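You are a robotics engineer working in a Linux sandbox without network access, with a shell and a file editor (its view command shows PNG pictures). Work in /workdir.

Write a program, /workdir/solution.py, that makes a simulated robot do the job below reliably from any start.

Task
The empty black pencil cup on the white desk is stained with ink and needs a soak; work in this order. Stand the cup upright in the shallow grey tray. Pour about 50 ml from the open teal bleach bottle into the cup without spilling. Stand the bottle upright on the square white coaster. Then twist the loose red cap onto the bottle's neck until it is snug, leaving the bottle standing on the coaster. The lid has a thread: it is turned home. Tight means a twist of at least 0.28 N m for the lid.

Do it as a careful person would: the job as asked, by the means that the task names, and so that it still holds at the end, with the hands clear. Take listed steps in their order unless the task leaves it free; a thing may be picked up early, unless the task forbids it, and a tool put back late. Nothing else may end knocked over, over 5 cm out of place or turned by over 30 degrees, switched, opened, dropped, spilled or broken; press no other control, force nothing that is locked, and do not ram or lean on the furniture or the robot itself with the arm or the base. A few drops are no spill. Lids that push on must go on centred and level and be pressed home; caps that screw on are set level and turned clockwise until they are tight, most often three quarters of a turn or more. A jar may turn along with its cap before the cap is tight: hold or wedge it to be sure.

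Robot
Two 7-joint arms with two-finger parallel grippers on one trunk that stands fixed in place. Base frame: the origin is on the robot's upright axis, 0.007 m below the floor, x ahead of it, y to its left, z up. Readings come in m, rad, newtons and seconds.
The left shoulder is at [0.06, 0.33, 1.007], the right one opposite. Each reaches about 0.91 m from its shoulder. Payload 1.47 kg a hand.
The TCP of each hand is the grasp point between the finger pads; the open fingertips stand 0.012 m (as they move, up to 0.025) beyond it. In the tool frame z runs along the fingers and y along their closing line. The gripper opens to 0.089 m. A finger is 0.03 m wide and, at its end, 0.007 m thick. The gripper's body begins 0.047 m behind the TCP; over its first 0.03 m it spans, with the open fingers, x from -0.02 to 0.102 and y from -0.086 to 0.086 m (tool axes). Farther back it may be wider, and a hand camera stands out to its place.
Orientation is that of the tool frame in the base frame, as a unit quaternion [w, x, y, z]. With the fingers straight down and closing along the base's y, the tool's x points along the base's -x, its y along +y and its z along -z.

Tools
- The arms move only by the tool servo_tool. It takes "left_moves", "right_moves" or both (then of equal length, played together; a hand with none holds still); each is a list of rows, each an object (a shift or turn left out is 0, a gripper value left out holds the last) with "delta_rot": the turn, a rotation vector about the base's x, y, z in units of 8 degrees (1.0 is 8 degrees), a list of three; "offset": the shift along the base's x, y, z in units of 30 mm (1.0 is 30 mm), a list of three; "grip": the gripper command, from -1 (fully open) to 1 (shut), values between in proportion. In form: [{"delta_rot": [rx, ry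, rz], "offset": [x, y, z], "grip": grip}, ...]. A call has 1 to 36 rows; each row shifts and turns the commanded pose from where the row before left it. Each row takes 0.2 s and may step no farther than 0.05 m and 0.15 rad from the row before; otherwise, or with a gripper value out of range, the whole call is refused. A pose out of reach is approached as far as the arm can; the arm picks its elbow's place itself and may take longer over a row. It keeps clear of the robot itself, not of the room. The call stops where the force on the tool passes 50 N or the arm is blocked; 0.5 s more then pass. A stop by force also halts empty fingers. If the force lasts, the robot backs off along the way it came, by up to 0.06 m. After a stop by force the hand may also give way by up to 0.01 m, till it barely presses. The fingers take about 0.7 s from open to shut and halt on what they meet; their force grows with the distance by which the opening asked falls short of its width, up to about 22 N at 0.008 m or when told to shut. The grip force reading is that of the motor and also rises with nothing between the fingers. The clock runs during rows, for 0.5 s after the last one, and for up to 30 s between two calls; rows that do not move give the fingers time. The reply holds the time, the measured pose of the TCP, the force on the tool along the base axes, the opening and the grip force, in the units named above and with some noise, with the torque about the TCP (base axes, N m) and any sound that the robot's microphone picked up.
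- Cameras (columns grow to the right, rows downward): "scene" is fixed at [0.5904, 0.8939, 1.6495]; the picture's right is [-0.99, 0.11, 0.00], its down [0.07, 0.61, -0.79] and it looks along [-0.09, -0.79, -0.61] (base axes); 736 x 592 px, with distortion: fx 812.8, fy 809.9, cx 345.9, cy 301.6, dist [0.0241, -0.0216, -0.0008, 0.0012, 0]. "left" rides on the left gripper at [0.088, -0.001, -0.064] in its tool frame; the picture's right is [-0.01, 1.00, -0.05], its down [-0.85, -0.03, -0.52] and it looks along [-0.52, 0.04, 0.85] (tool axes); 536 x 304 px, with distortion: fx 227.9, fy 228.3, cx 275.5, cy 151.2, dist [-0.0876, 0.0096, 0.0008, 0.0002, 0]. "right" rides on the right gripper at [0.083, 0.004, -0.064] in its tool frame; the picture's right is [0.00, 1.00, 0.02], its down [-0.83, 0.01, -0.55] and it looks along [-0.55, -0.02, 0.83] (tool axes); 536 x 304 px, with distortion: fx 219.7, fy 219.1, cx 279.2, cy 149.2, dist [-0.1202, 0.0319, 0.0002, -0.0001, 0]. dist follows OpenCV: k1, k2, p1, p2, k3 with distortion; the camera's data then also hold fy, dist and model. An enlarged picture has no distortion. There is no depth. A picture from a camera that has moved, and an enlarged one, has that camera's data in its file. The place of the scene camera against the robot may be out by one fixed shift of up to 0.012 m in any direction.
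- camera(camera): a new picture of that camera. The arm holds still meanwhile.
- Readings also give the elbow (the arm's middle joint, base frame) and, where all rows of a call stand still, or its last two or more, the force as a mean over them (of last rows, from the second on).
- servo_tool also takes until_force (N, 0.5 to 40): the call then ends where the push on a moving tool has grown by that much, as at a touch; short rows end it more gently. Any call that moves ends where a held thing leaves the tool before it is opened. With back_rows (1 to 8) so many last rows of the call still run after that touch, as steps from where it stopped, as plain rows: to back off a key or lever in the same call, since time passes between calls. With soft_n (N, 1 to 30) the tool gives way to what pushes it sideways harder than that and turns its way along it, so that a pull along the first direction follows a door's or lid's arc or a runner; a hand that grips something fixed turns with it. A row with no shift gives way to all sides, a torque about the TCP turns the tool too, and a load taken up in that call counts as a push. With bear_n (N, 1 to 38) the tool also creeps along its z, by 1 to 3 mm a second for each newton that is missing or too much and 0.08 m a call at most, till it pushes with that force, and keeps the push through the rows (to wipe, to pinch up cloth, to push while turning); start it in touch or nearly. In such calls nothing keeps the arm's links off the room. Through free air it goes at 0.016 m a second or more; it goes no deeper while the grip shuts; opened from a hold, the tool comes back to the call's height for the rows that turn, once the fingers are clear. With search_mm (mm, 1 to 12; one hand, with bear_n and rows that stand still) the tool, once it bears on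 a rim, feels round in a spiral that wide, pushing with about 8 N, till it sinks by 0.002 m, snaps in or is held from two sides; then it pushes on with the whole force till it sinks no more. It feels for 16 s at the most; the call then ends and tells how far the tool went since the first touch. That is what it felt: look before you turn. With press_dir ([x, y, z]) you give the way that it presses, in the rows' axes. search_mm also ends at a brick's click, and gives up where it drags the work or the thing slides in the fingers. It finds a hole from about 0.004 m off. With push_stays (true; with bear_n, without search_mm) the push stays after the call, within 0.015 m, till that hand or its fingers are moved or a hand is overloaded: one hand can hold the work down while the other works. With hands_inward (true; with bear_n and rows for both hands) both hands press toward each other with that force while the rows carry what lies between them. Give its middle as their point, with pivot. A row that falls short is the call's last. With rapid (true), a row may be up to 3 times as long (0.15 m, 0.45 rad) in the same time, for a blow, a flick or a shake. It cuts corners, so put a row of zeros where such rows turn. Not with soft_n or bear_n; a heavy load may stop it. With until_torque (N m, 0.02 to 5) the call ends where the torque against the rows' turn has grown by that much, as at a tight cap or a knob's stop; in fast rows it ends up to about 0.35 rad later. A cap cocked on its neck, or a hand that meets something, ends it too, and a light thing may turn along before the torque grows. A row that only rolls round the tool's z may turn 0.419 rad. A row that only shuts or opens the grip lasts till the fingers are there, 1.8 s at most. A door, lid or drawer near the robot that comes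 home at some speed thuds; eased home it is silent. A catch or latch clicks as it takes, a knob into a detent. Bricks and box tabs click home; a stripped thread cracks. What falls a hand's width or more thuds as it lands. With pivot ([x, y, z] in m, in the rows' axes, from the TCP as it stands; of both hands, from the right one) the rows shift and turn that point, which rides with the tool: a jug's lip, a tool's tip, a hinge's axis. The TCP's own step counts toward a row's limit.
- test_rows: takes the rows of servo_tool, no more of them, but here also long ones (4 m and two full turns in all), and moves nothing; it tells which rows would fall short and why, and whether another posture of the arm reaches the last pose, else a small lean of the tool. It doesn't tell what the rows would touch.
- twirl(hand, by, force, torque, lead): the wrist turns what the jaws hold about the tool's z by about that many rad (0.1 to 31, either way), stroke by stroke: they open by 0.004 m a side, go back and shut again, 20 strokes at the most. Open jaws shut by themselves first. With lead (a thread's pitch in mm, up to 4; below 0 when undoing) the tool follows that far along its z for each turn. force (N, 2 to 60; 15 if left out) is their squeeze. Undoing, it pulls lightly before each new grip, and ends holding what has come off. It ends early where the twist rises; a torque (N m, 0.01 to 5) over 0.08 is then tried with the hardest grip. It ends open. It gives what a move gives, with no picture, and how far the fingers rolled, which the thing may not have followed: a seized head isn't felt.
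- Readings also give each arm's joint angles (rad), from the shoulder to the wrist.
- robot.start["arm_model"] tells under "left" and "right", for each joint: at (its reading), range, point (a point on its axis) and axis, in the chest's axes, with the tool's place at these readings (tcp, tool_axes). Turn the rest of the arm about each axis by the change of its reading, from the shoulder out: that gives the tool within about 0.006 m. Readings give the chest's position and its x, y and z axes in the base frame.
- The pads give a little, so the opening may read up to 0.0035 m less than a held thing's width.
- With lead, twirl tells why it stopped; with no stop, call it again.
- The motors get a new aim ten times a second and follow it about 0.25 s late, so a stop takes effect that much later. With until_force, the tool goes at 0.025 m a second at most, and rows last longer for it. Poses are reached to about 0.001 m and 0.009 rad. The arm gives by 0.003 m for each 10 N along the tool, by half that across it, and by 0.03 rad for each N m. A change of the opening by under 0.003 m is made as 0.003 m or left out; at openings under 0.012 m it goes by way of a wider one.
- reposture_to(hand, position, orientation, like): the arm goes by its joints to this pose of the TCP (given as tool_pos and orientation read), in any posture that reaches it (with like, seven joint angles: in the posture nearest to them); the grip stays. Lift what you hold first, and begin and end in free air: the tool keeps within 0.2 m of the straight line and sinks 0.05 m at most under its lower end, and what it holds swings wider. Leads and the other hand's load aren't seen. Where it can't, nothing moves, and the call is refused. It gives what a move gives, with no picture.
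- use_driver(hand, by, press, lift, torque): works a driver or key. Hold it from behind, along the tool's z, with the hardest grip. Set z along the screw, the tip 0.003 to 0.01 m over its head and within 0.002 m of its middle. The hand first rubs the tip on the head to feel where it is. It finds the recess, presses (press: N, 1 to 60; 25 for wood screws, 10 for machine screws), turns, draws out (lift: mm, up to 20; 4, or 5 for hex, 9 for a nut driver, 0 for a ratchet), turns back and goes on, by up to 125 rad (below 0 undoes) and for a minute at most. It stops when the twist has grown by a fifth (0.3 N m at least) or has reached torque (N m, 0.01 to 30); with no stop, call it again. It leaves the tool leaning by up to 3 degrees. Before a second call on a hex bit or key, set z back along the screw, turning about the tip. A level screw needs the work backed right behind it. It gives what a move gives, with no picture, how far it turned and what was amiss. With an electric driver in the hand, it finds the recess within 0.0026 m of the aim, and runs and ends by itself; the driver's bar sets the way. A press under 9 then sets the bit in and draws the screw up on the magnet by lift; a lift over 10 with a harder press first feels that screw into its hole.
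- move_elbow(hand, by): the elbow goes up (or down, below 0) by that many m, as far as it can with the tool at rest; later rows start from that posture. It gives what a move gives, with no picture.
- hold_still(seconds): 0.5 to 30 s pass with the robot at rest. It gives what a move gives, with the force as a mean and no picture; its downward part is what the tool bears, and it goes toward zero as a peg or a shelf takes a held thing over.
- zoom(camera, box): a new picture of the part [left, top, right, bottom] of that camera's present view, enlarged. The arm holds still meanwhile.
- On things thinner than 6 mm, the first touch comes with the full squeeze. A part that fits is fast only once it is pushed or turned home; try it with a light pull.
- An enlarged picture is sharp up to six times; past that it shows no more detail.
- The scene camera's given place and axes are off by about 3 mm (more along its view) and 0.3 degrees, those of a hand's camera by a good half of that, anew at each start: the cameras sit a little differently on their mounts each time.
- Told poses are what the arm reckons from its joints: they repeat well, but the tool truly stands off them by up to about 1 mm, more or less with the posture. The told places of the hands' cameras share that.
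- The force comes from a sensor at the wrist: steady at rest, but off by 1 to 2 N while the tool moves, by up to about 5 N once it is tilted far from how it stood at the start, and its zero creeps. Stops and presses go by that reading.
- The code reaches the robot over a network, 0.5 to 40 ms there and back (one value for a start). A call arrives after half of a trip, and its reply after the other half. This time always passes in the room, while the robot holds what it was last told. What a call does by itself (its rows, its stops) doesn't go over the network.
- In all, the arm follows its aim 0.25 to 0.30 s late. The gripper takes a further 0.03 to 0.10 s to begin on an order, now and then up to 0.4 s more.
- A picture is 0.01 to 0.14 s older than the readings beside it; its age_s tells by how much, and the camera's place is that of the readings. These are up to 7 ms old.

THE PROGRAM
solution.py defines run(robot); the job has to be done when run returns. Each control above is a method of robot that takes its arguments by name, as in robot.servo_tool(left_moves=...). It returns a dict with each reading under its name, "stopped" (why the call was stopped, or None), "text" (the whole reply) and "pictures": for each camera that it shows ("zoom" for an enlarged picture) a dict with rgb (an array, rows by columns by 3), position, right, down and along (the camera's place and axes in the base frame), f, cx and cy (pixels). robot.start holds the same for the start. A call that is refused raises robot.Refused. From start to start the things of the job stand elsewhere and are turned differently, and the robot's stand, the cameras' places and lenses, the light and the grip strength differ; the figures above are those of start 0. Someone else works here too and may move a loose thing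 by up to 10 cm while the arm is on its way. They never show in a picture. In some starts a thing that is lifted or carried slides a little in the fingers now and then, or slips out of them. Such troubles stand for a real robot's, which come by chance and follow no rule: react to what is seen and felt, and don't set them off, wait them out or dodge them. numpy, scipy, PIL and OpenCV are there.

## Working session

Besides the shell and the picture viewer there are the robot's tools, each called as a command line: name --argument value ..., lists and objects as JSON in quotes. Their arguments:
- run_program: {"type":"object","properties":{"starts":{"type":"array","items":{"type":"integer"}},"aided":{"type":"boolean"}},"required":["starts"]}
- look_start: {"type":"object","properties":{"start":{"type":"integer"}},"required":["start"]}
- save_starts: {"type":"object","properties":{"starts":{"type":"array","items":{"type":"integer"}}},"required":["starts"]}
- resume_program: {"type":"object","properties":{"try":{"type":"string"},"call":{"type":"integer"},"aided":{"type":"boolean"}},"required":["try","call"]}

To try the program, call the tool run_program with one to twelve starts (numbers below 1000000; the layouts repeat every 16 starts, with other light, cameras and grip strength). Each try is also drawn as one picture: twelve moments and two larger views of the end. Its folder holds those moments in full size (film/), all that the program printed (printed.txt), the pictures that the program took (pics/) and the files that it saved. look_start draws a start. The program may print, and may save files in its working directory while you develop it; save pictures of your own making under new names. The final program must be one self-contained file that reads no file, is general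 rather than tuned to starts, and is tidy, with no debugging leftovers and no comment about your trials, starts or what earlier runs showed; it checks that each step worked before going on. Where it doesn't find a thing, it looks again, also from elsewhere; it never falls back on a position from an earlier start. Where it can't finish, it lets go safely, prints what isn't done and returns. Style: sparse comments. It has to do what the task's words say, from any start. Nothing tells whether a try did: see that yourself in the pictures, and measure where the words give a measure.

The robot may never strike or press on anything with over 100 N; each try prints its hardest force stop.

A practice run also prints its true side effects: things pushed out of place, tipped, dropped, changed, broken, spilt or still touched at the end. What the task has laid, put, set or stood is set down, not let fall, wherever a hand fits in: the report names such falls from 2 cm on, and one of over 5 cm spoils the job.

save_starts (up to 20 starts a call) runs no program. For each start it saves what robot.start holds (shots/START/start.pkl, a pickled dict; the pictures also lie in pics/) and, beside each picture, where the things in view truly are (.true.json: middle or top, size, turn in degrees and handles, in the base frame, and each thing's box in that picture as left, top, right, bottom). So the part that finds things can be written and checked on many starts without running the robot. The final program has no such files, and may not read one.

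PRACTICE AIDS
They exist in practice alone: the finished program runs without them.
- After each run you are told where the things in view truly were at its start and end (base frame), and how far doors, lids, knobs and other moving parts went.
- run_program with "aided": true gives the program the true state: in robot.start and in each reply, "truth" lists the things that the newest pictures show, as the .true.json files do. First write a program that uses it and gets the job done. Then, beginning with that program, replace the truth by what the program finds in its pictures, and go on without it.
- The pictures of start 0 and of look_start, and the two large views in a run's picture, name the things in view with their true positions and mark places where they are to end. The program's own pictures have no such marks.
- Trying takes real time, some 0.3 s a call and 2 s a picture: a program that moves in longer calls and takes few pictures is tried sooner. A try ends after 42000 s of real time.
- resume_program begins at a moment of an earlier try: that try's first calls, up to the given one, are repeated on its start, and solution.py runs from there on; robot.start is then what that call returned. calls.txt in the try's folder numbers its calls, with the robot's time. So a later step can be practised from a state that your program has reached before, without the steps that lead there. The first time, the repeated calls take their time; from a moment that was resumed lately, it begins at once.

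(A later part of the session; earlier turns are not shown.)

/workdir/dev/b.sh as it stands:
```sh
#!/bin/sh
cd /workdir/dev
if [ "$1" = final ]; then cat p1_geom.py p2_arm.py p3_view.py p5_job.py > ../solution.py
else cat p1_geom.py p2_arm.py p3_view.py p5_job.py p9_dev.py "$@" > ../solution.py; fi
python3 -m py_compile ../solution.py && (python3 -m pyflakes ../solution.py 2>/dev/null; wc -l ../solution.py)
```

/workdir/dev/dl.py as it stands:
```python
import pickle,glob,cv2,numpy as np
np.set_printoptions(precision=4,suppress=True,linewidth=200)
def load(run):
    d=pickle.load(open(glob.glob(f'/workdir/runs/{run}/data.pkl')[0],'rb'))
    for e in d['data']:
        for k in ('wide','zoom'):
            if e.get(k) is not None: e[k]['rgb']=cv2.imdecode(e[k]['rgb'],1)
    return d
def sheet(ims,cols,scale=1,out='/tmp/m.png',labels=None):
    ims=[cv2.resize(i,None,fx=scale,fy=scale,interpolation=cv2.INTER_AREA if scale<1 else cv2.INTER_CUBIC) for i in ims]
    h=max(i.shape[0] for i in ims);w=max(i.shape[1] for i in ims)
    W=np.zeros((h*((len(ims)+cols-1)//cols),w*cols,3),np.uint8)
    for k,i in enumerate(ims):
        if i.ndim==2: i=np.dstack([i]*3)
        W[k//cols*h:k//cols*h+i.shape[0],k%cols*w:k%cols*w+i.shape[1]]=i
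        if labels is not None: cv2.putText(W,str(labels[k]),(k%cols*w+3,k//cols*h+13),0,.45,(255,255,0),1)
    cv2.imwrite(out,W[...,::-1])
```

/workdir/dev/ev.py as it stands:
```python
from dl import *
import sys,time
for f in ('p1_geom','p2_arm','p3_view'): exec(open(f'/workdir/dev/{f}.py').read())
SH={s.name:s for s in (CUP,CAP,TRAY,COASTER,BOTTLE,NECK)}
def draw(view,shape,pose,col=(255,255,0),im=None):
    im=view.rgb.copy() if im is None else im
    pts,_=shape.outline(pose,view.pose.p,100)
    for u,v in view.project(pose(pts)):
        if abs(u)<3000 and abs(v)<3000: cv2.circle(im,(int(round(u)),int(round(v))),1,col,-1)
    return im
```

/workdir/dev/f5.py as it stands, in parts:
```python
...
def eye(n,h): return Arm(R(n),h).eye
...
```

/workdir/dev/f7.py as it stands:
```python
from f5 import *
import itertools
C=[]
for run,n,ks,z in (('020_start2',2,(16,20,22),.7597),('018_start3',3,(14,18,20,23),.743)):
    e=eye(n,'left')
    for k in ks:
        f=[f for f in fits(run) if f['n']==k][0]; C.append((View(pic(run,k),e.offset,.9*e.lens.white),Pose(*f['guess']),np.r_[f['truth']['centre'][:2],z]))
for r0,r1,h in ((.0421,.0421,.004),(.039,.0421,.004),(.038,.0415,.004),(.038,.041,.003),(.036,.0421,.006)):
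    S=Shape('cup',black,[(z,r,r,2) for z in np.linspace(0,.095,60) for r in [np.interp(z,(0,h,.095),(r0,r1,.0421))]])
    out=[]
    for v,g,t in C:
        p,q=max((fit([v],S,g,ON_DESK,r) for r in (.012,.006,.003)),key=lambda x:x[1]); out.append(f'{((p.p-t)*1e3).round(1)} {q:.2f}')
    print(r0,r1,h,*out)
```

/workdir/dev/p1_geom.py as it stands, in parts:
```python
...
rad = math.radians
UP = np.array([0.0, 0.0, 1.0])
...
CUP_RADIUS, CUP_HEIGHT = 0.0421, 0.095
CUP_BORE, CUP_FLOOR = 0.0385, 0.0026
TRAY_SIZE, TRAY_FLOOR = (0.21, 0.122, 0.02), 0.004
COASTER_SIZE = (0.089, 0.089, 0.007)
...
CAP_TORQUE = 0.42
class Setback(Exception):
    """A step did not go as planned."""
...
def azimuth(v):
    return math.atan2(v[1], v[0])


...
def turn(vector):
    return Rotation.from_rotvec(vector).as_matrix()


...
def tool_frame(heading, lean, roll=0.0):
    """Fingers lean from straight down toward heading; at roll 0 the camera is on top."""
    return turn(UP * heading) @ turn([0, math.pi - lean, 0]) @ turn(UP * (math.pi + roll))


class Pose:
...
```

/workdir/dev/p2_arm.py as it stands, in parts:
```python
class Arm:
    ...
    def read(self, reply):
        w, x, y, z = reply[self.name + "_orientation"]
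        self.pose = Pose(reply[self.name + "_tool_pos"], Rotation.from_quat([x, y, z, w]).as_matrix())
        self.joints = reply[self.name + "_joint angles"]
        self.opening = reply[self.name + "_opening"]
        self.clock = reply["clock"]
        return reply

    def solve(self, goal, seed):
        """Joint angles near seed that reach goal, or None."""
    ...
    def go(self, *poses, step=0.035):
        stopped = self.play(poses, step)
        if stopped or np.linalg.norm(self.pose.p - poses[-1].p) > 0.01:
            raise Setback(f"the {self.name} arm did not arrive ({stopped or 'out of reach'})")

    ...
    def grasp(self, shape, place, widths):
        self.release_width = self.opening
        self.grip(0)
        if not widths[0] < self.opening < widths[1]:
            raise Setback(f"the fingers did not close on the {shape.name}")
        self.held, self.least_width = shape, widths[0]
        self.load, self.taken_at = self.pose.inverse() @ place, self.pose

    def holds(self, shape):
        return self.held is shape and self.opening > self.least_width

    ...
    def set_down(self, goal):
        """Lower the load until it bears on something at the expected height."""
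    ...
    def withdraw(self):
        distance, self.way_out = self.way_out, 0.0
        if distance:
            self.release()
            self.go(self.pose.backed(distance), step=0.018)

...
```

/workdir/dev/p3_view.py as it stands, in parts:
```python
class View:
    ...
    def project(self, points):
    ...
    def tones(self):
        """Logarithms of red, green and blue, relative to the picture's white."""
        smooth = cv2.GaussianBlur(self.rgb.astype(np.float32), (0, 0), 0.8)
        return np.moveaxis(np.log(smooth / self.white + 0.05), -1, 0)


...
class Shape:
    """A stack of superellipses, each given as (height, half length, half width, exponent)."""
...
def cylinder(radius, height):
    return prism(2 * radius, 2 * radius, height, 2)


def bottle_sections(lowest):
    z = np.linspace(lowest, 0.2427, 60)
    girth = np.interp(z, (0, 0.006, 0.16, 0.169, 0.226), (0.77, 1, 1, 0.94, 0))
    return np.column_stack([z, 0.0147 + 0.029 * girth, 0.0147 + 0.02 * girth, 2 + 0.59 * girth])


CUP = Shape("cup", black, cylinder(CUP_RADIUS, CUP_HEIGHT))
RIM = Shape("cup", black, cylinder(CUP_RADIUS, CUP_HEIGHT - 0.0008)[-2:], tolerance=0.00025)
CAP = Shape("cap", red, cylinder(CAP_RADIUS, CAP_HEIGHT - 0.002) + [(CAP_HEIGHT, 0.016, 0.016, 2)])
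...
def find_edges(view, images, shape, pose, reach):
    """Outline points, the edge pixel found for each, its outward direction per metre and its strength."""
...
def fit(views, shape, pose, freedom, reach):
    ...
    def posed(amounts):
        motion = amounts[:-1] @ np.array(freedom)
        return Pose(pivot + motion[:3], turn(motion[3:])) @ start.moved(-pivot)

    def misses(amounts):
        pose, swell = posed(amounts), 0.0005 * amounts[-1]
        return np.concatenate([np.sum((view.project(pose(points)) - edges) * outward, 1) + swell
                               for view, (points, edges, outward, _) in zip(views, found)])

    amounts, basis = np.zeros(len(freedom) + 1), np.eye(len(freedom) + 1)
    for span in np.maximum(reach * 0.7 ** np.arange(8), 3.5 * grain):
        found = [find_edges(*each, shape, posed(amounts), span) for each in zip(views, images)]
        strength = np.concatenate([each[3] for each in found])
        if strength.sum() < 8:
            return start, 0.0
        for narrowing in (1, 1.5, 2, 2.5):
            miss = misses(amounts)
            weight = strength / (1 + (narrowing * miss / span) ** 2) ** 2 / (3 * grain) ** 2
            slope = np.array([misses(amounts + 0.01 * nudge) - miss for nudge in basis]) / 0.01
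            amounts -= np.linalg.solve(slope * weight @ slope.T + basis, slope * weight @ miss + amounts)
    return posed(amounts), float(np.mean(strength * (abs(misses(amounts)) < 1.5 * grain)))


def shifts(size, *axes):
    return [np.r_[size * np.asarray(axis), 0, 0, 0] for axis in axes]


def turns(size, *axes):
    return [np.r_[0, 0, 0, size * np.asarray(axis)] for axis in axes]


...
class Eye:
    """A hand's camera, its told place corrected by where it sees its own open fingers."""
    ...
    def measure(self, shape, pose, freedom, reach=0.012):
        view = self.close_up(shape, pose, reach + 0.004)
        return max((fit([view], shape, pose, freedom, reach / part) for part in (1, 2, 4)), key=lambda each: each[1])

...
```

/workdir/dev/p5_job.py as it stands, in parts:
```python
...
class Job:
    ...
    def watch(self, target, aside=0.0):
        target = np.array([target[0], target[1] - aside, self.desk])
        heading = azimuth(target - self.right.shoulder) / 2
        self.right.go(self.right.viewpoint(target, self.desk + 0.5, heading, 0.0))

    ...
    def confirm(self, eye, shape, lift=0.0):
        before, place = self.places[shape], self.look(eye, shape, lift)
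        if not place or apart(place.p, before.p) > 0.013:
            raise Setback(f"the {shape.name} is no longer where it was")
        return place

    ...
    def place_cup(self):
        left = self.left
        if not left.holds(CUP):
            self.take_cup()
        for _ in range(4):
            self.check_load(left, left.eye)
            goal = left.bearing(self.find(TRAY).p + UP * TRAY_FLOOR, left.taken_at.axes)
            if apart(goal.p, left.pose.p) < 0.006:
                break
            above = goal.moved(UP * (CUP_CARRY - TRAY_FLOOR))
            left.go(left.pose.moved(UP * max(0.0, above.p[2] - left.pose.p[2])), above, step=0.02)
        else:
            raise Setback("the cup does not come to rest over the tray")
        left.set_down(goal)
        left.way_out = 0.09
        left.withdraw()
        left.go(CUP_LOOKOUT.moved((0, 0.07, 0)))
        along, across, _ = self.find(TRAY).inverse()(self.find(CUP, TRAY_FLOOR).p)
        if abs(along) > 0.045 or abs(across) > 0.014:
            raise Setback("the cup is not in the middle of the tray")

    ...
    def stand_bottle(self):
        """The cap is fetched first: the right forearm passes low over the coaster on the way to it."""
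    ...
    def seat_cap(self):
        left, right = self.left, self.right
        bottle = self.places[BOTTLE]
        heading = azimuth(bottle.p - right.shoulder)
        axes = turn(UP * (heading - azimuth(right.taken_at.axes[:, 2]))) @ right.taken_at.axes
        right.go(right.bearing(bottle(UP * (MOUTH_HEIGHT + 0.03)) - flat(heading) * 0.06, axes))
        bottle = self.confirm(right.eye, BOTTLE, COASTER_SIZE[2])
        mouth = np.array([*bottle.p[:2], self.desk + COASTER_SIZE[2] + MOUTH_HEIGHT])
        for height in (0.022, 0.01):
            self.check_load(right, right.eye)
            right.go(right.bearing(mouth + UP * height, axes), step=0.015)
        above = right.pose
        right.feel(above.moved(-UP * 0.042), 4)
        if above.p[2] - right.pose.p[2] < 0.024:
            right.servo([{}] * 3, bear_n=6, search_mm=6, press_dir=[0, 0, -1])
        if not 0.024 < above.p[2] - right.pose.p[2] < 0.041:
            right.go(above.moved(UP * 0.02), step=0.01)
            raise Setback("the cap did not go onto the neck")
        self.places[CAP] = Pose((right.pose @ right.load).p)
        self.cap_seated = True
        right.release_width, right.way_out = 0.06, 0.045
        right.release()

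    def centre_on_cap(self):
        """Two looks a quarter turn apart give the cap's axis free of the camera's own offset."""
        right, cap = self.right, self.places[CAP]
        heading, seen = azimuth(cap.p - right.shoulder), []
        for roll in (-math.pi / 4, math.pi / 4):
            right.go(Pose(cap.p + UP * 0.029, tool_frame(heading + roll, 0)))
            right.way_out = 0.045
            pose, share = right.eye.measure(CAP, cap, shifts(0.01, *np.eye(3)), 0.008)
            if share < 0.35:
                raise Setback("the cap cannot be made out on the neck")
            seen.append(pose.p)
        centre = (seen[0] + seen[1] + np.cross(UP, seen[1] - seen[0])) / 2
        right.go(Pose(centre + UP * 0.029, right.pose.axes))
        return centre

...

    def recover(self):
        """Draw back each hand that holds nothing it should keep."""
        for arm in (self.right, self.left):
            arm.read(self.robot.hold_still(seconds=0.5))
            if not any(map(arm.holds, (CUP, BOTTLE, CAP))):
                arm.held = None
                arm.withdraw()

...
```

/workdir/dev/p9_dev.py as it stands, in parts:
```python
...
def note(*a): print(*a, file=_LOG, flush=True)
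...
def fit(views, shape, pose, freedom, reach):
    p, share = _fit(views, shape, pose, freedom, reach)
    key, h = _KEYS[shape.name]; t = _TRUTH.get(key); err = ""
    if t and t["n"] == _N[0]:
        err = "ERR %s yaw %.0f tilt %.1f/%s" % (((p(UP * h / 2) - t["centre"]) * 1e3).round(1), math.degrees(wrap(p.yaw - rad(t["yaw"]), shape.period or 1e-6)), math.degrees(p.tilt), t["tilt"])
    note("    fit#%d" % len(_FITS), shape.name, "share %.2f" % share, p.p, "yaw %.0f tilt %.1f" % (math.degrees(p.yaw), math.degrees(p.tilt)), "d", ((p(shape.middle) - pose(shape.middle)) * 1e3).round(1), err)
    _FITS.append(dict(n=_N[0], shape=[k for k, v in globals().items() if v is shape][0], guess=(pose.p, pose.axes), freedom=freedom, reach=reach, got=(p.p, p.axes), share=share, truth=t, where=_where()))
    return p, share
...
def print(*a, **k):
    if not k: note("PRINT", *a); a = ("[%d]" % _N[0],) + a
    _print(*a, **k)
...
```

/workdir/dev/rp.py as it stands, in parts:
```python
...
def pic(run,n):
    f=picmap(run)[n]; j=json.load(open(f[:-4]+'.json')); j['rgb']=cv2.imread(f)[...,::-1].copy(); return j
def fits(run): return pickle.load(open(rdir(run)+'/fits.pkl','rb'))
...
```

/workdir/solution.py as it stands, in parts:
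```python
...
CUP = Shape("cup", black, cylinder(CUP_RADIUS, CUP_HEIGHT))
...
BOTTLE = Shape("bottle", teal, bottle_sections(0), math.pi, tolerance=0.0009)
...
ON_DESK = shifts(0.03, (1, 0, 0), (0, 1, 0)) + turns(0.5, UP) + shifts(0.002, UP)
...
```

```bash
cd /workdir/dev && cat > f8.py <<'EOF'
from f5 import *
import ev
e=eye(2,'left'); run='020_start2'; f=[f for f in fits(run) if f['n']==20][0]; v=View(pic(run,20),e.offset,.9*e.lens.white)
ims=[]; fe=ev.find_edges
def spy(view,images,shape,pose,reach):
    r=fe(view,images,shape,pose,reach); im=draw(view,shape,pose,im=(255*(v.rgb/255)**.6).astype(np.uint8))
    for (u,w),s in zip(r[1],r[3]): cv2.circle(im,(int(u),int(w)),2,(int(255*(1-s)),int(255*s),0),-1)
    ims.append(im); print(reach,pose.p); return r
ev.find_edges=spy
fit([v],CUP,Pose(*f['guess']),ON_DESK,.012); sheet(ims[:4],2,1.2)
EOF
python3 f8.py
```

```text
0.012 [0.8156 0.2226 0.7644]
0.0084 [0.8166 0.2223 0.7621]
0.005879999999999999 [0.8081 0.2215 0.7635]
0.004115999999999999 [0.8094 0.2221 0.7632]
0.002881199999999999 [0.8062 0.2211 0.7637]
0.00245 [0.8078 0.2203 0.7631]
0.00245 [0.8063 0.2195 0.7634]
0.00245 [0.8066 0.2189 0.7634]
```

View /tmp/m.png

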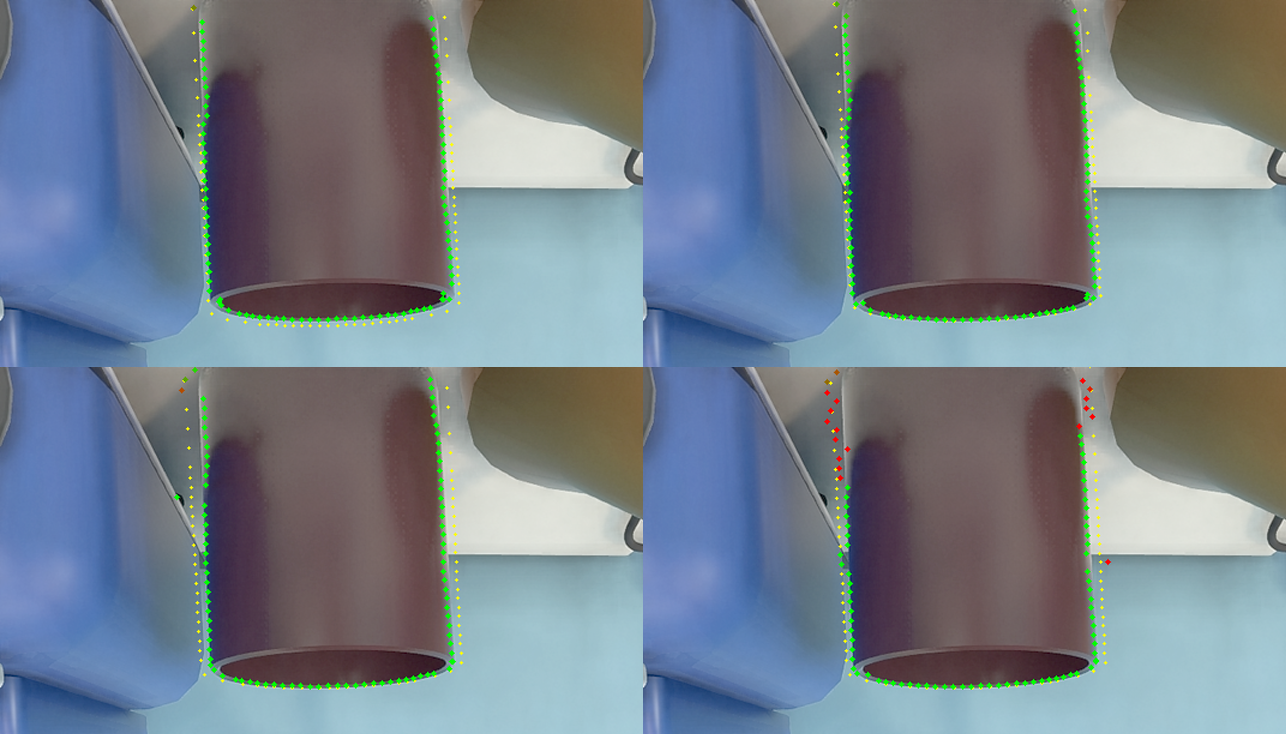

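```bash
cd /workdir/dev && python3 - <<'EOF'
s=open('p3_view.py').read()
old=s[s.index("        for narrowing in (1, 1.5, 2, 2.5):"):s.index("def shifts")]
new='''        miss = misses(amounts)
        slope = np.array([misses(amounts + 0.01 * nudge) - miss for nudge in basis]) / 0.01
        for narrowing in (1, 1.5, 2, 2.5):
            weight = strength / (1 + (narrowing * miss / span) ** 2) ** 2 / (3 * grain) ** 2
            step = np.linalg.solve(slope * weight @ slope.T + basis, slope * weight @ miss + amounts)
            amounts, miss = amounts - step, miss - step @ slope
    return posed(amounts), float(np.mean(strength * (abs(miss) < 1.5 * grain)))


'''
s=s.replace(old,new)
open('p3_view.py','w').write(s)
EOF
python3 f7.py; python3 f5.py | grep -v cup; cat e1.py
```

```text
0.0421 0.0421 0.004 [-2.2 -0.9  2.1] 0.82 [-0.7 -0.8  1.3] 0.83 [-20.7  -6.1   4. ] 0.61 [ 2.5 -2.7 -0.8] 0.79 [ 3.1 -0.3  1.3] 0.88 [ 0.9 -1.2  2.2] 0.86 [ 1.4 -0.4  2.5] 0.82
0.039 0.0421 0.004 [-7.3 -0.9  4.4] 0.73 [-1.  -0.8  1.3] 0.82 [-28.2  -8.    5.1] 0.61 [-1.9 -2.2  1.1] 0.79 [-0.8 -0.6  1.7] 0.83 [-2.1 -1.1  1.8] 0.77 [-0.7 -0.   1.4] 0.75
0.038 0.0415 0.004 [-8.8 -0.8  5. ] 0.77 [-1.7 -0.7  1.4] 0.85 [-27.5  -7.5   4.9] 0.60 [-3.1 -1.9  1.5] 0.76 [-2.1 -0.6  1.8] 0.85 [-3.  -1.   1.7] 0.76 [-1.3  0.1  1. ] 0.82
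0.038 0.041 0.003 [-8.7 -0.7  4.9] 0.80 [-2.3 -0.6  1.5] 0.86 [-26.4  -7.1   4.7] 0.61 [-3.2 -1.8  1.5] 0.80 [-2.1 -0.4  1.8] 0.88 [-3.1 -0.9  1.8] 0.82 [-1.4  0.2  1.1] 0.84
0.036 0.0421 0.006 [-10.7  -1.    5.8] 0.59 [-0.6 -0.8  1.3] 0.83 [-25.8  -7.3   4.7] 0.58 [ 1.7 -2.7 -0.4] 0.62 [-4.1 -1.5  2. ] 0.66 [ 0.6 -1.2  2.2] 0.69 [ 1.2 -0.4 -3. ] 0.72
[-0.0875  0.1707  0.2859] [1.4584 1.047  2.0103] [3.8422 2.9899 4.6772] 0 [-0.2232  0.2996  0.3809] [0.0481 0.0418 0.1909]
018_start3 [ 0.605  -0.0719  0.7426] -0.22766464066215075 0.8053570782164267
   single [ 0.6049 -0.0719  0.7404] -2.3521832170148027 0.9884288758039474
   single [ 0.6051 -0.0767  0.7486] 5.757144256784197 0.761861966115733
020_start2 [ 0.6012 -0.0301  0.7629] 3.1874230741459897 0.7652028388567055
   single [ 0.601  -0.0302  0.7586] -1.0636340274582379 0.9974541805292431
   single [ 0.6011 -0.0369  0.7704] 10.6973676448745 0.6990687211470988
from ev import *
name=sys.argv[1]; ims=[];lab=[]
for r in sys.argv[2:]:
    for i,e in enumerate(load(r)['data']):
        if e['shape']!=name or e['kind']!='find' or e['zoom'] is None: continue
        sh=SH[name]; T=Pose(*e['pose']); W,Z=View(e['wide']),View(e['zoom']); t=time.time()
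        c=candidates(W,sh,np.array([.68,0,T.p[2]]),.4) if e['guess'] is None else candidates(W,sh,T.p+(.02,.01,0),.125)
        t1=time.time()-t
        fs=[(s,)+fit([W],sh,p,ON_DESK,.008) for s,p in c]
        txt=' '.join(f'{s:.2f}/{q:.2f}'+('*' if apart(p.p,T.p)<.01 else '') for s,p,q in fs[:3])
        p=max(fs,key=lambda x:x[0]*x[2])[1] if fs else T
        p,q=fit([Z],sh,p,ON_DESK,.006)
        print(r[9:],i,e['camera'][0],txt,'|',((p.p-T.p)*1e3).round(1),round(math.degrees(wrap(p.yaw-T.yaw,sh.period)),1) if sh.period else '',round(q,2))
        ims.append(draw(Z,sh,p)); lab.append(i)
sheet(ims[:20],4,.65,labels=lab)
```

```bash
cd /workdir/dev && cat > f9.py <<'EOF'
from f5 import *
from scipy.optimize import least_squares
C=[]
for run,n,ks,z in (('020_start2',2,(3,8,10),.7597),('018_start3',3,(3,6,8,40,43,46,52,69,163),.7428)):
    e=eye(n,'right')
    for k in ks:
        f=[f for f in fits(run) if f['n']>=k and f['shape']=='BOTTLE'][0]; t=f['truth']
        C.append((View(pic(run,k),e.offset,.9*e.lens.white),Pose(np.r_[t['centre'][:2],z+(.025 if k>60 else 0)],turn(UP*rad(t['yaw'])))))
e=eye(6,'right')
for i,d in enumerate(load('017_start6')['data']):
    if d['shape']=='bottle' and d['kind']=='find' and d['camera']=='right' and d['zoom'] is not None and i%2==0: C.append((View(d['zoom'],e.offset,.9*e.lens.white),Pose(*d['pose'])))
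bands=(0,.004,.01,.05,.1,.15,.165,.18,.2,.215,.23,.242,.25); print(bands); ims=[]
for v,T in C:
    p,q=fit([v],BOTTLE,T,ON_DESK[:2],.005)
    pts,ed,out,st=find_edges(v,BOTTLE.colour(v.tones(),1),BOTTLE,p,.004); m=-np.sum((v.project(p(pts))-ed)*out,1)*1e3
    print(((p.p-T.p)[:2]*1e3).round(1),round(q,2),' '.join('%5.1f'%np.median(m[k]) if k.sum()>1 else '     ' for a,b in zip(bands,bands[1:]) for k in [(pts[:,2]>=a)&(pts[:,2]<b)&(st>.5)]))
    ims.append(draw(v,BOTTLE,p))
sheet([ims[i] for i in (2,5,7,8,10,11)],2,1.3)
EOF
python3 f9.py
```

```text
(0, 0.004, 0.01, 0.05, 0.1, 0.15, 0.165, 0.18, 0.2, 0.215, 0.23, 0.242, 0.25)
[-0.5  1.9] 0.64              -2.1  -1.4  -0.6   0.1  -0.3                          -0.1
[-1.   0.8] 1.0                                -0.2                                    
[-0.6  3.5] 0.65         2.3   0.5   0.6   0.7  -0.2  -0.1  -0.5   0.6   0.9   0.0   0.2
[-0.4  0.5] 1.0              -0.9  -0.0   0.1   0.1  -0.5                              
[-0.1  1.1] 0.99                                -0.3                                    
[0.1 0.5] 0.74         1.7   0.5   0.7   0.7  -0.2   0.0   0.2   0.6   0.8  -0.4   0.6
[-1.  -0.1] 0.98                                -0.1                                    
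[-1.  -2.1] 0.7                    -1.8   0.1   0.5  -0.1   0.2         1.3   0.4   0.2
[-1.7 -2.4] 0.71                    -1.9   0.5   0.2   0.0  -0.5   0.8   0.8   0.5   0.2
[-1.   0.2] 0.99                                -0.4                                    
[ 0.  -0.1] 0.64         0.1        -0.5  -0.2  -0.5  -1.2  -0.7   0.0   0.8  -0.2   0.5
[ 0.4 -0.8] 0.72        -0.2        -1.4  -1.2  -0.6  -0.8   0.1  -0.1  -0.1  -1.5  -0.4
[-2.4  0.1] 1.0                                -0.3                                    
[-3.5 -0. ] 0.66              -1.4  -0.3   0.7   0.1  -0.2  -0.4   0.7   1.0   0.1   0.1
[-2.9  0.6] 1.0                                -0.4                                    
[-3.   0.5] 1.0                                -0.4                                    
[-3.1 -0. ] 0.54                                -0.8  -1.8                              
```

View /tmp/m.png

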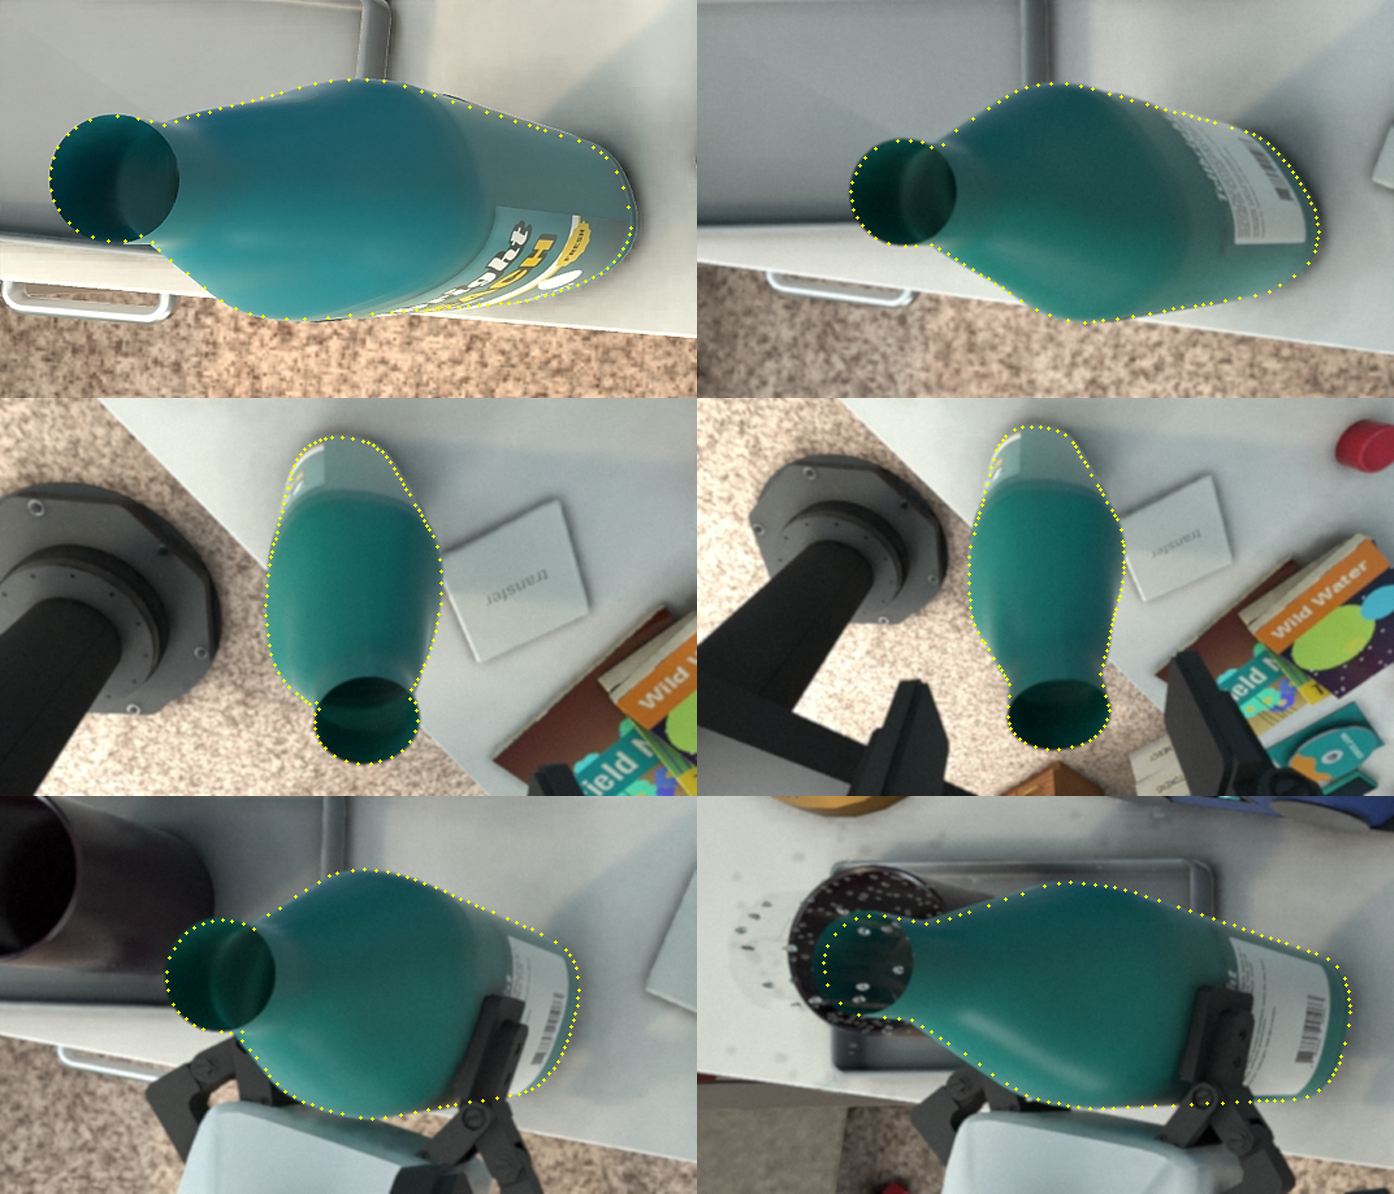

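```bash
cd /workdir/dev && python3 - <<'EOF'
s=open('p3_view.py').read()
s=s.replace("(0, 0.006, 0.16, 0.169, 0.226), (0.77, 1, 1, 0.94, 0))","(0, 0.006, 0.159, 0.169, 0.2275), (0.8, 1, 1, 0.935, 0))")
s=s.replace('''CUP = Shape("cup", black, cylinder(CUP_RADIUS, CUP_HEIGHT))''','''CUP = Shape("cup", black, [(0, 0.04, 0.04, 2)] + cylinder(CUP_RADIUS, CUP_HEIGHT)[1:])''')
open('p3_view.py','w').write(s)
s=open('p5_job.py').read()
s=s.replace('''        left.set_down(goal)
        left.way_out = 0.09
''','''        left.set_down(goal)
        self.desk = (left.pose @ left.load).p[2] - TRAY_FLOOR - 0.0015
        left.way_out = 0.09
''')
s=s.replace("azimuth(right.taken_at.axes[:, 2]))","right.taken_at.yaw)")
a=s.index('    def centre_on_cap'); b=s.index('    def recover')
s=s[:a]+'''    def sight_cap(self):
        freedom = shifts(0.01, *np.eye(3)) + turns(0.1, *np.eye(3)[:2])
        cap, share = self.right.eye.measure(CAP, self.places[CAP], freedom)
        if share < 0.35:
            raise Setback("the cap cannot be made out on the neck")
        self.places[CAP] = Pose(cap(CAP.middle) - CAP.middle)
        return cap

    def close_bottle(self):
        left, right = self.left, self.right
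        if not self.cap_seated and not right.holds(CAP):
            left.withdraw()
            self.stand_bottle()
        if not left.holds(BOTTLE):
            left.grasp(BOTTLE, self.places[BOTTLE], (0.055, 0.078))
        if not self.cap_seated:
            self.seat_cap()
        axes = tool_frame(azimuth(self.places[CAP].p - right.shoulder), 0)
        right.go(Pose(self.places[CAP].p + UP * 0.029, axes))
        self.sight_cap()
        right.go(Pose(self.places[CAP].p + UP * 0.029, axes))
        for _ in range(5):
            reply = right.read(self.robot.twirl(hand="right", by=7, force=20, torque=CAP_TORQUE, lead=3.5))
            if "torque asked" in (reply["stopped"] or "") and reply["fingers rolled"] < 0.2:
                break
        else:
            raise Setback("the cap does not come tight")
        self.sight_cap()
        right.way_out = 0.045
        right.withdraw()
        left.withdraw()
        self.watch(self.places[BOTTLE].p, aside=0.16)
        self.confirm(right.eye, BOTTLE, COASTER_SIZE[2])

'''+s[b:]
open('p5_job.py','w').write(s)
s=open('p1_geom.py').read()
s=s.replace("(0.21, 0.122, 0.02), 0.004","(0.21, 0.122, 0.02), 0.0045")
open('p1_geom.py','w').write(s)
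s=open('p9_dev.py').read()
s=s.replace('''    note("    fit#%d" % len(_FITS)''','''    same = _FITS and _FITS[-1]["n"] == _N[0] and np.linalg.norm(_FITS[-1]["got"][0] - p.p) < 0.001 and abs(_FITS[-1]["share"] - share) < .06
    if not same: note("    fit#%d" % len(_FITS)''')
open('p9_dev.py','w').write(s)
EOF
./b.sh; for n in cap coaster tray; do python3 e1.py $n 017_start3 017_start6 | head -9; done
```

```text
1081 ../solution.py
3 3 r 1.00/1.00* 0.65/1.00* 0.42/1.00* | [-1.2 -0.3 -0.2]  0.95
3 7 r 1.00/1.00* 0.91/1.00* 0.66/1.00* | [-0.5 -0.6 -0.3]  0.99
3 47 r 1.00/1.00* 0.48/1.00* 0.13/1.00* | [-3.1 -0.8 -0.3]  0.93
3 48 r 1.00/1.00* 0.45/1.00* | [-2.8 -0.1 -0.8]  1.0
3 49 r 1.00/0.76* 0.45/0.76* 0.16/0.16 | [-2.4 -0.3 -2.2]  0.91
3 50 r 0.94/0.68* 0.25/0.68* 0.11/0.00 | [-1.   0.3  0.2]  0.82
6 3 r 1.00/1.00* 1.00/1.00* 0.56/0.47 | [-6.4 -1.9 -0.4]  0.92
6 7 r 1.00/1.00* 1.00/1.00* 0.55/0.50 | [-5.8  0.7 -0.5]  0.98
6 49 r 1.00/1.00* 0.38/1.00* 0.21/0.20 | [-6.5 -2.  -0.3]  0.95
3 2 r 0.65/0.97* 0.48/0.97* 0.41/0.49 | [-0.9  1.3 -0.3] -0.8 0.95
3 6 r 0.53/0.72* 0.47/0.48 0.43/0.50 | [-3.   1.4 -0.6] -0.8 0.63
3 46 r 0.57/0.99* 0.32/0.41 0.29/0.37 | [-1.3  0.6 -0.3] -0.8 1.0
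3 52 r 0.25/0.57* 0.21/0.18 0.21/0.24 | [0.  2.4 0. ] -0.7 0.57
3 54 r 0.14/0.14 0.11/0.00 | [-73.8 164.5   0.1] 4.3 0.0
3 63 l 0.10/0.00 0.10/0.10 | [125.4  56.4   1. ] 5.1 0.15
6 2 r 0.64/0.96* 0.48/0.27 0.38/0.24 | [-4.8 -0.6 -1.1] 0.1 0.99
6 6 r 0.47/0.51 0.44/0.17 0.39/0.37 | [ 54.7 232.2  -0.1] -2.1 0.0
6 48 r 0.75/0.96* 0.29/0.43 0.28/0.46* | [-4.3 -0.4 -1.3] 0.0 0.99
3 0 r 0.44/0.45 0.42/0.41* 0.40/0.31 | [-31.7  46.2   0.1] 89.6 0.53
3 4 r 0.40/0.60* 0.40/0.47 0.38/0.39 | [0.4 3.2 0.3] -1.0 0.94
3 13 r 0.57/0.54* 0.48/0.35 0.46/0.41 | [-0.3 -8.6 -0.3] -1.2 0.63
3 17 r 0.70/0.66* 0.56/0.67* 0.52/0.43 | [-0.9  2.3 -0.2] -1.0 0.92
6 0 r 0.45/0.65* 0.39/0.43 0.37/0.33 | [-4.2 -4.5  0.8] -0.5 0.72
6 4 r 0.60/0.67* 0.35/0.42 0.34/0.34 | [-3.7 -1.2 -0.5] -0.5 0.98
6 13 r 0.53/0.65 0.42/0.28 0.41/0.65 | [ 3.8 -1.9  0.3] -0.5 0.71
6 15 r 0.55/0.61* 0.44/0.68 0.42/0.29 | [-3.9 -1.   0.2] -0.4 0.77
6 19 r 0.67/0.78* 0.50/0.36 0.45/0.33 | [-3.5 -1.  -0.2] -0.5 0.89
```

run_program --starts '[2,5]' --aided true

```text
start 2: the program ran to its end; ended at 224 s after 182 calls; force stops 0; side effects: none; picture: runs/022_start2/film.png
truly, at the start (base frame, m): pencil cup middle [0.825, 0.223, 0.807], turned -89.0 degrees; stone tray middle [0.634, 0.158, 0.77], turned -90.0 degrees; bleach bottle middle [0.602, -0.031, 0.891], turned -66.0 degrees; transfer coaster middle [0.677, -0.144, 0.763], turned 90.0 degrees
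truly, at the end (base frame, m): pencil cup middle [0.634, 0.16, 0.811], turned -83.0 degrees; stone tray middle [0.634, 0.159, 0.77], turned -90.0 degrees; bleach bottle middle [0.677, -0.145, 0.898], turned -14.0 degrees; transfer coaster middle [0.677, -0.144, 0.763], turned 90.0 degrees; lid middle [0.677, -0.145, 1.019], turned 24.0 degrees; cd player stop button middle [0.766, 0.018, 0.863], slid to -0.0 (shut 0.0, open 0.003); book middle [0.675, -0.335, 0.764], turned -84.0 degrees; book middle [0.754, -0.32, 0.794], turned -82.0 degrees; cd player skip button middle [0.765, 0.102, 0.863], slid to -0.0 (shut 0.0, open 0.003); book middle [0.745, -0.331, 0.778], turned -92.0 degrees; cd player play button middle [0.765, 0.128, 0.863], slid to -0.0 (shut 0.0, open 0.003); cd player lid middle [0.848, 0.07, 0.89], turned to -0.0 degrees (shut 0.0, open 85.0); cd player middle [0.835, 0.069, 0.816], turned -89.0 degrees
truly, parts that move: cd player stop button slides from 0 (shut) to 3 (open) mm: -0 at the start, -0 to -0 on the way, -0 at the end; cd player skip button slides from 0 (shut) to 3 (open) mm: -0 at the start, -0 to -0 on the way, -0 at the end; cd player play button slides from 0 (shut) to 3 (open) mm: -0 at the start, -0 to -0 on the way, -0 at the end; cd player lid turns from 0 (shut) to 85 (open) degrees: -0 at the start, -0 to -0 on the way, -0 at the end; desk lamp power switch turns from 0 (shut) to 50 (open) degrees: -0 at the start, -0 to -0 on the way, -0 at the end; desk drawer slides from 0 (shut) to 300 (open) mm: 0 at the start, 0 to 0 on the way, 0 at the end; soap dispenser pump slides from 0 (shut) to 13 (open) mm: -0 at the start, -0 to -0 on the way, -0 at the end; shampoo pump bottle pump slides from 0 (shut) to 13 (open) mm: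 -0 at the start, -0 to -0 on the way, -0 at the end
[182] Done; the cup holds about 52 ml.

start 5: the program ran to its end; ended at 264 s after 235 calls; force stops 0; side effects: none; picture: runs/022_start5/film.png
truly, at the start (base frame, m): pencil cup middle [0.755, 0.152, 0.797], turned -101.0 degrees; stone tray middle [0.596, 0.078, 0.759], turned -86.0 degrees; bleach bottle middle [0.545, -0.094, 0.881], turned 36.0 degrees; transfer coaster middle [0.571, -0.212, 0.753], turned -103.0 degrees
truly, at the end (base frame, m): pencil cup middle [0.596, 0.077, 0.801], turned -101.0 degrees; stone tray middle [0.596, 0.078, 0.759], turned -86.0 degrees; bleach bottle middle [0.57, -0.215, 0.888], turned -27.0 degrees; transfer coaster middle [0.571, -0.212, 0.753], turned -103.0 degrees; lid middle [0.57, -0.215, 1.009], turned 16.0 degrees; cd player stop button middle [0.712, -0.051, 0.853], slid to -0.0 (shut 0.0, open 0.003); book middle [0.6, -0.386, 0.753], turned -88.0 degrees; book middle [0.68, -0.376, 0.783], turned -86.0 degrees; cd player skip button middle [0.712, 0.033, 0.853], slid to -0.0 (shut 0.0, open 0.003); book middle [0.67, -0.386, 0.767], turned -96.0 degrees; cd player play button middle [0.712, 0.059, 0.853], slid to -0.0 (shut 0.0, open 0.003); cd player middle [0.781, 0.0, 0.806], turned -90.0 degrees; cd player lid middle [0.795, 0.0, 0.88], turned to -0.0 degrees (shut 0.0, open 85.0)
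truly, parts that move: cd player stop button slides from 0 (shut) to 3 (open) mm: -0 at the start, -0 to -0 on the way, -0 at the end; cd player skip button slides from 0 (shut) to 3 (open) mm: -0 at the start, -0 to -0 on the way, -0 at the end; cd player play button slides from 0 (shut) to 3 (open) mm: -0 at the start, -0 to -0 on the way, -0 at the end; cd player lid turns from 0 (shut) to 85 (open) degrees: -0 at the start, -0 to -0 on the way, -0 at the end; desk lamp power switch turns from 0 (shut) to 50 (open) degrees: -0 at the start, -0 to -0 on the way, -0 at the end; soap dispenser pump slides from 0 (shut) to 13 (open) mm: -0 at the start, -0 to -0 on the way, -0 at the end; desk drawer slides from 0 (shut) to 300 (open) mm: 0 at the start, 0 to 0 on the way, 0 at the end; shampoo pump bottle pump slides from 0 (shut) to 13 (open) mm: -0 at the start, -0 to -0 on the way, -0 at the end
[221] Setback: the bottle is no longer where it was.
[224] Setback: the fingers did not close on the bottle.
[227] Setback: the fingers did not close on the bottle.
[230] Setback: the fingers did not close on the bottle.
[233] Setback: the fingers did not close on the bottle.
[235] Not done: twist the cap tight.
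```

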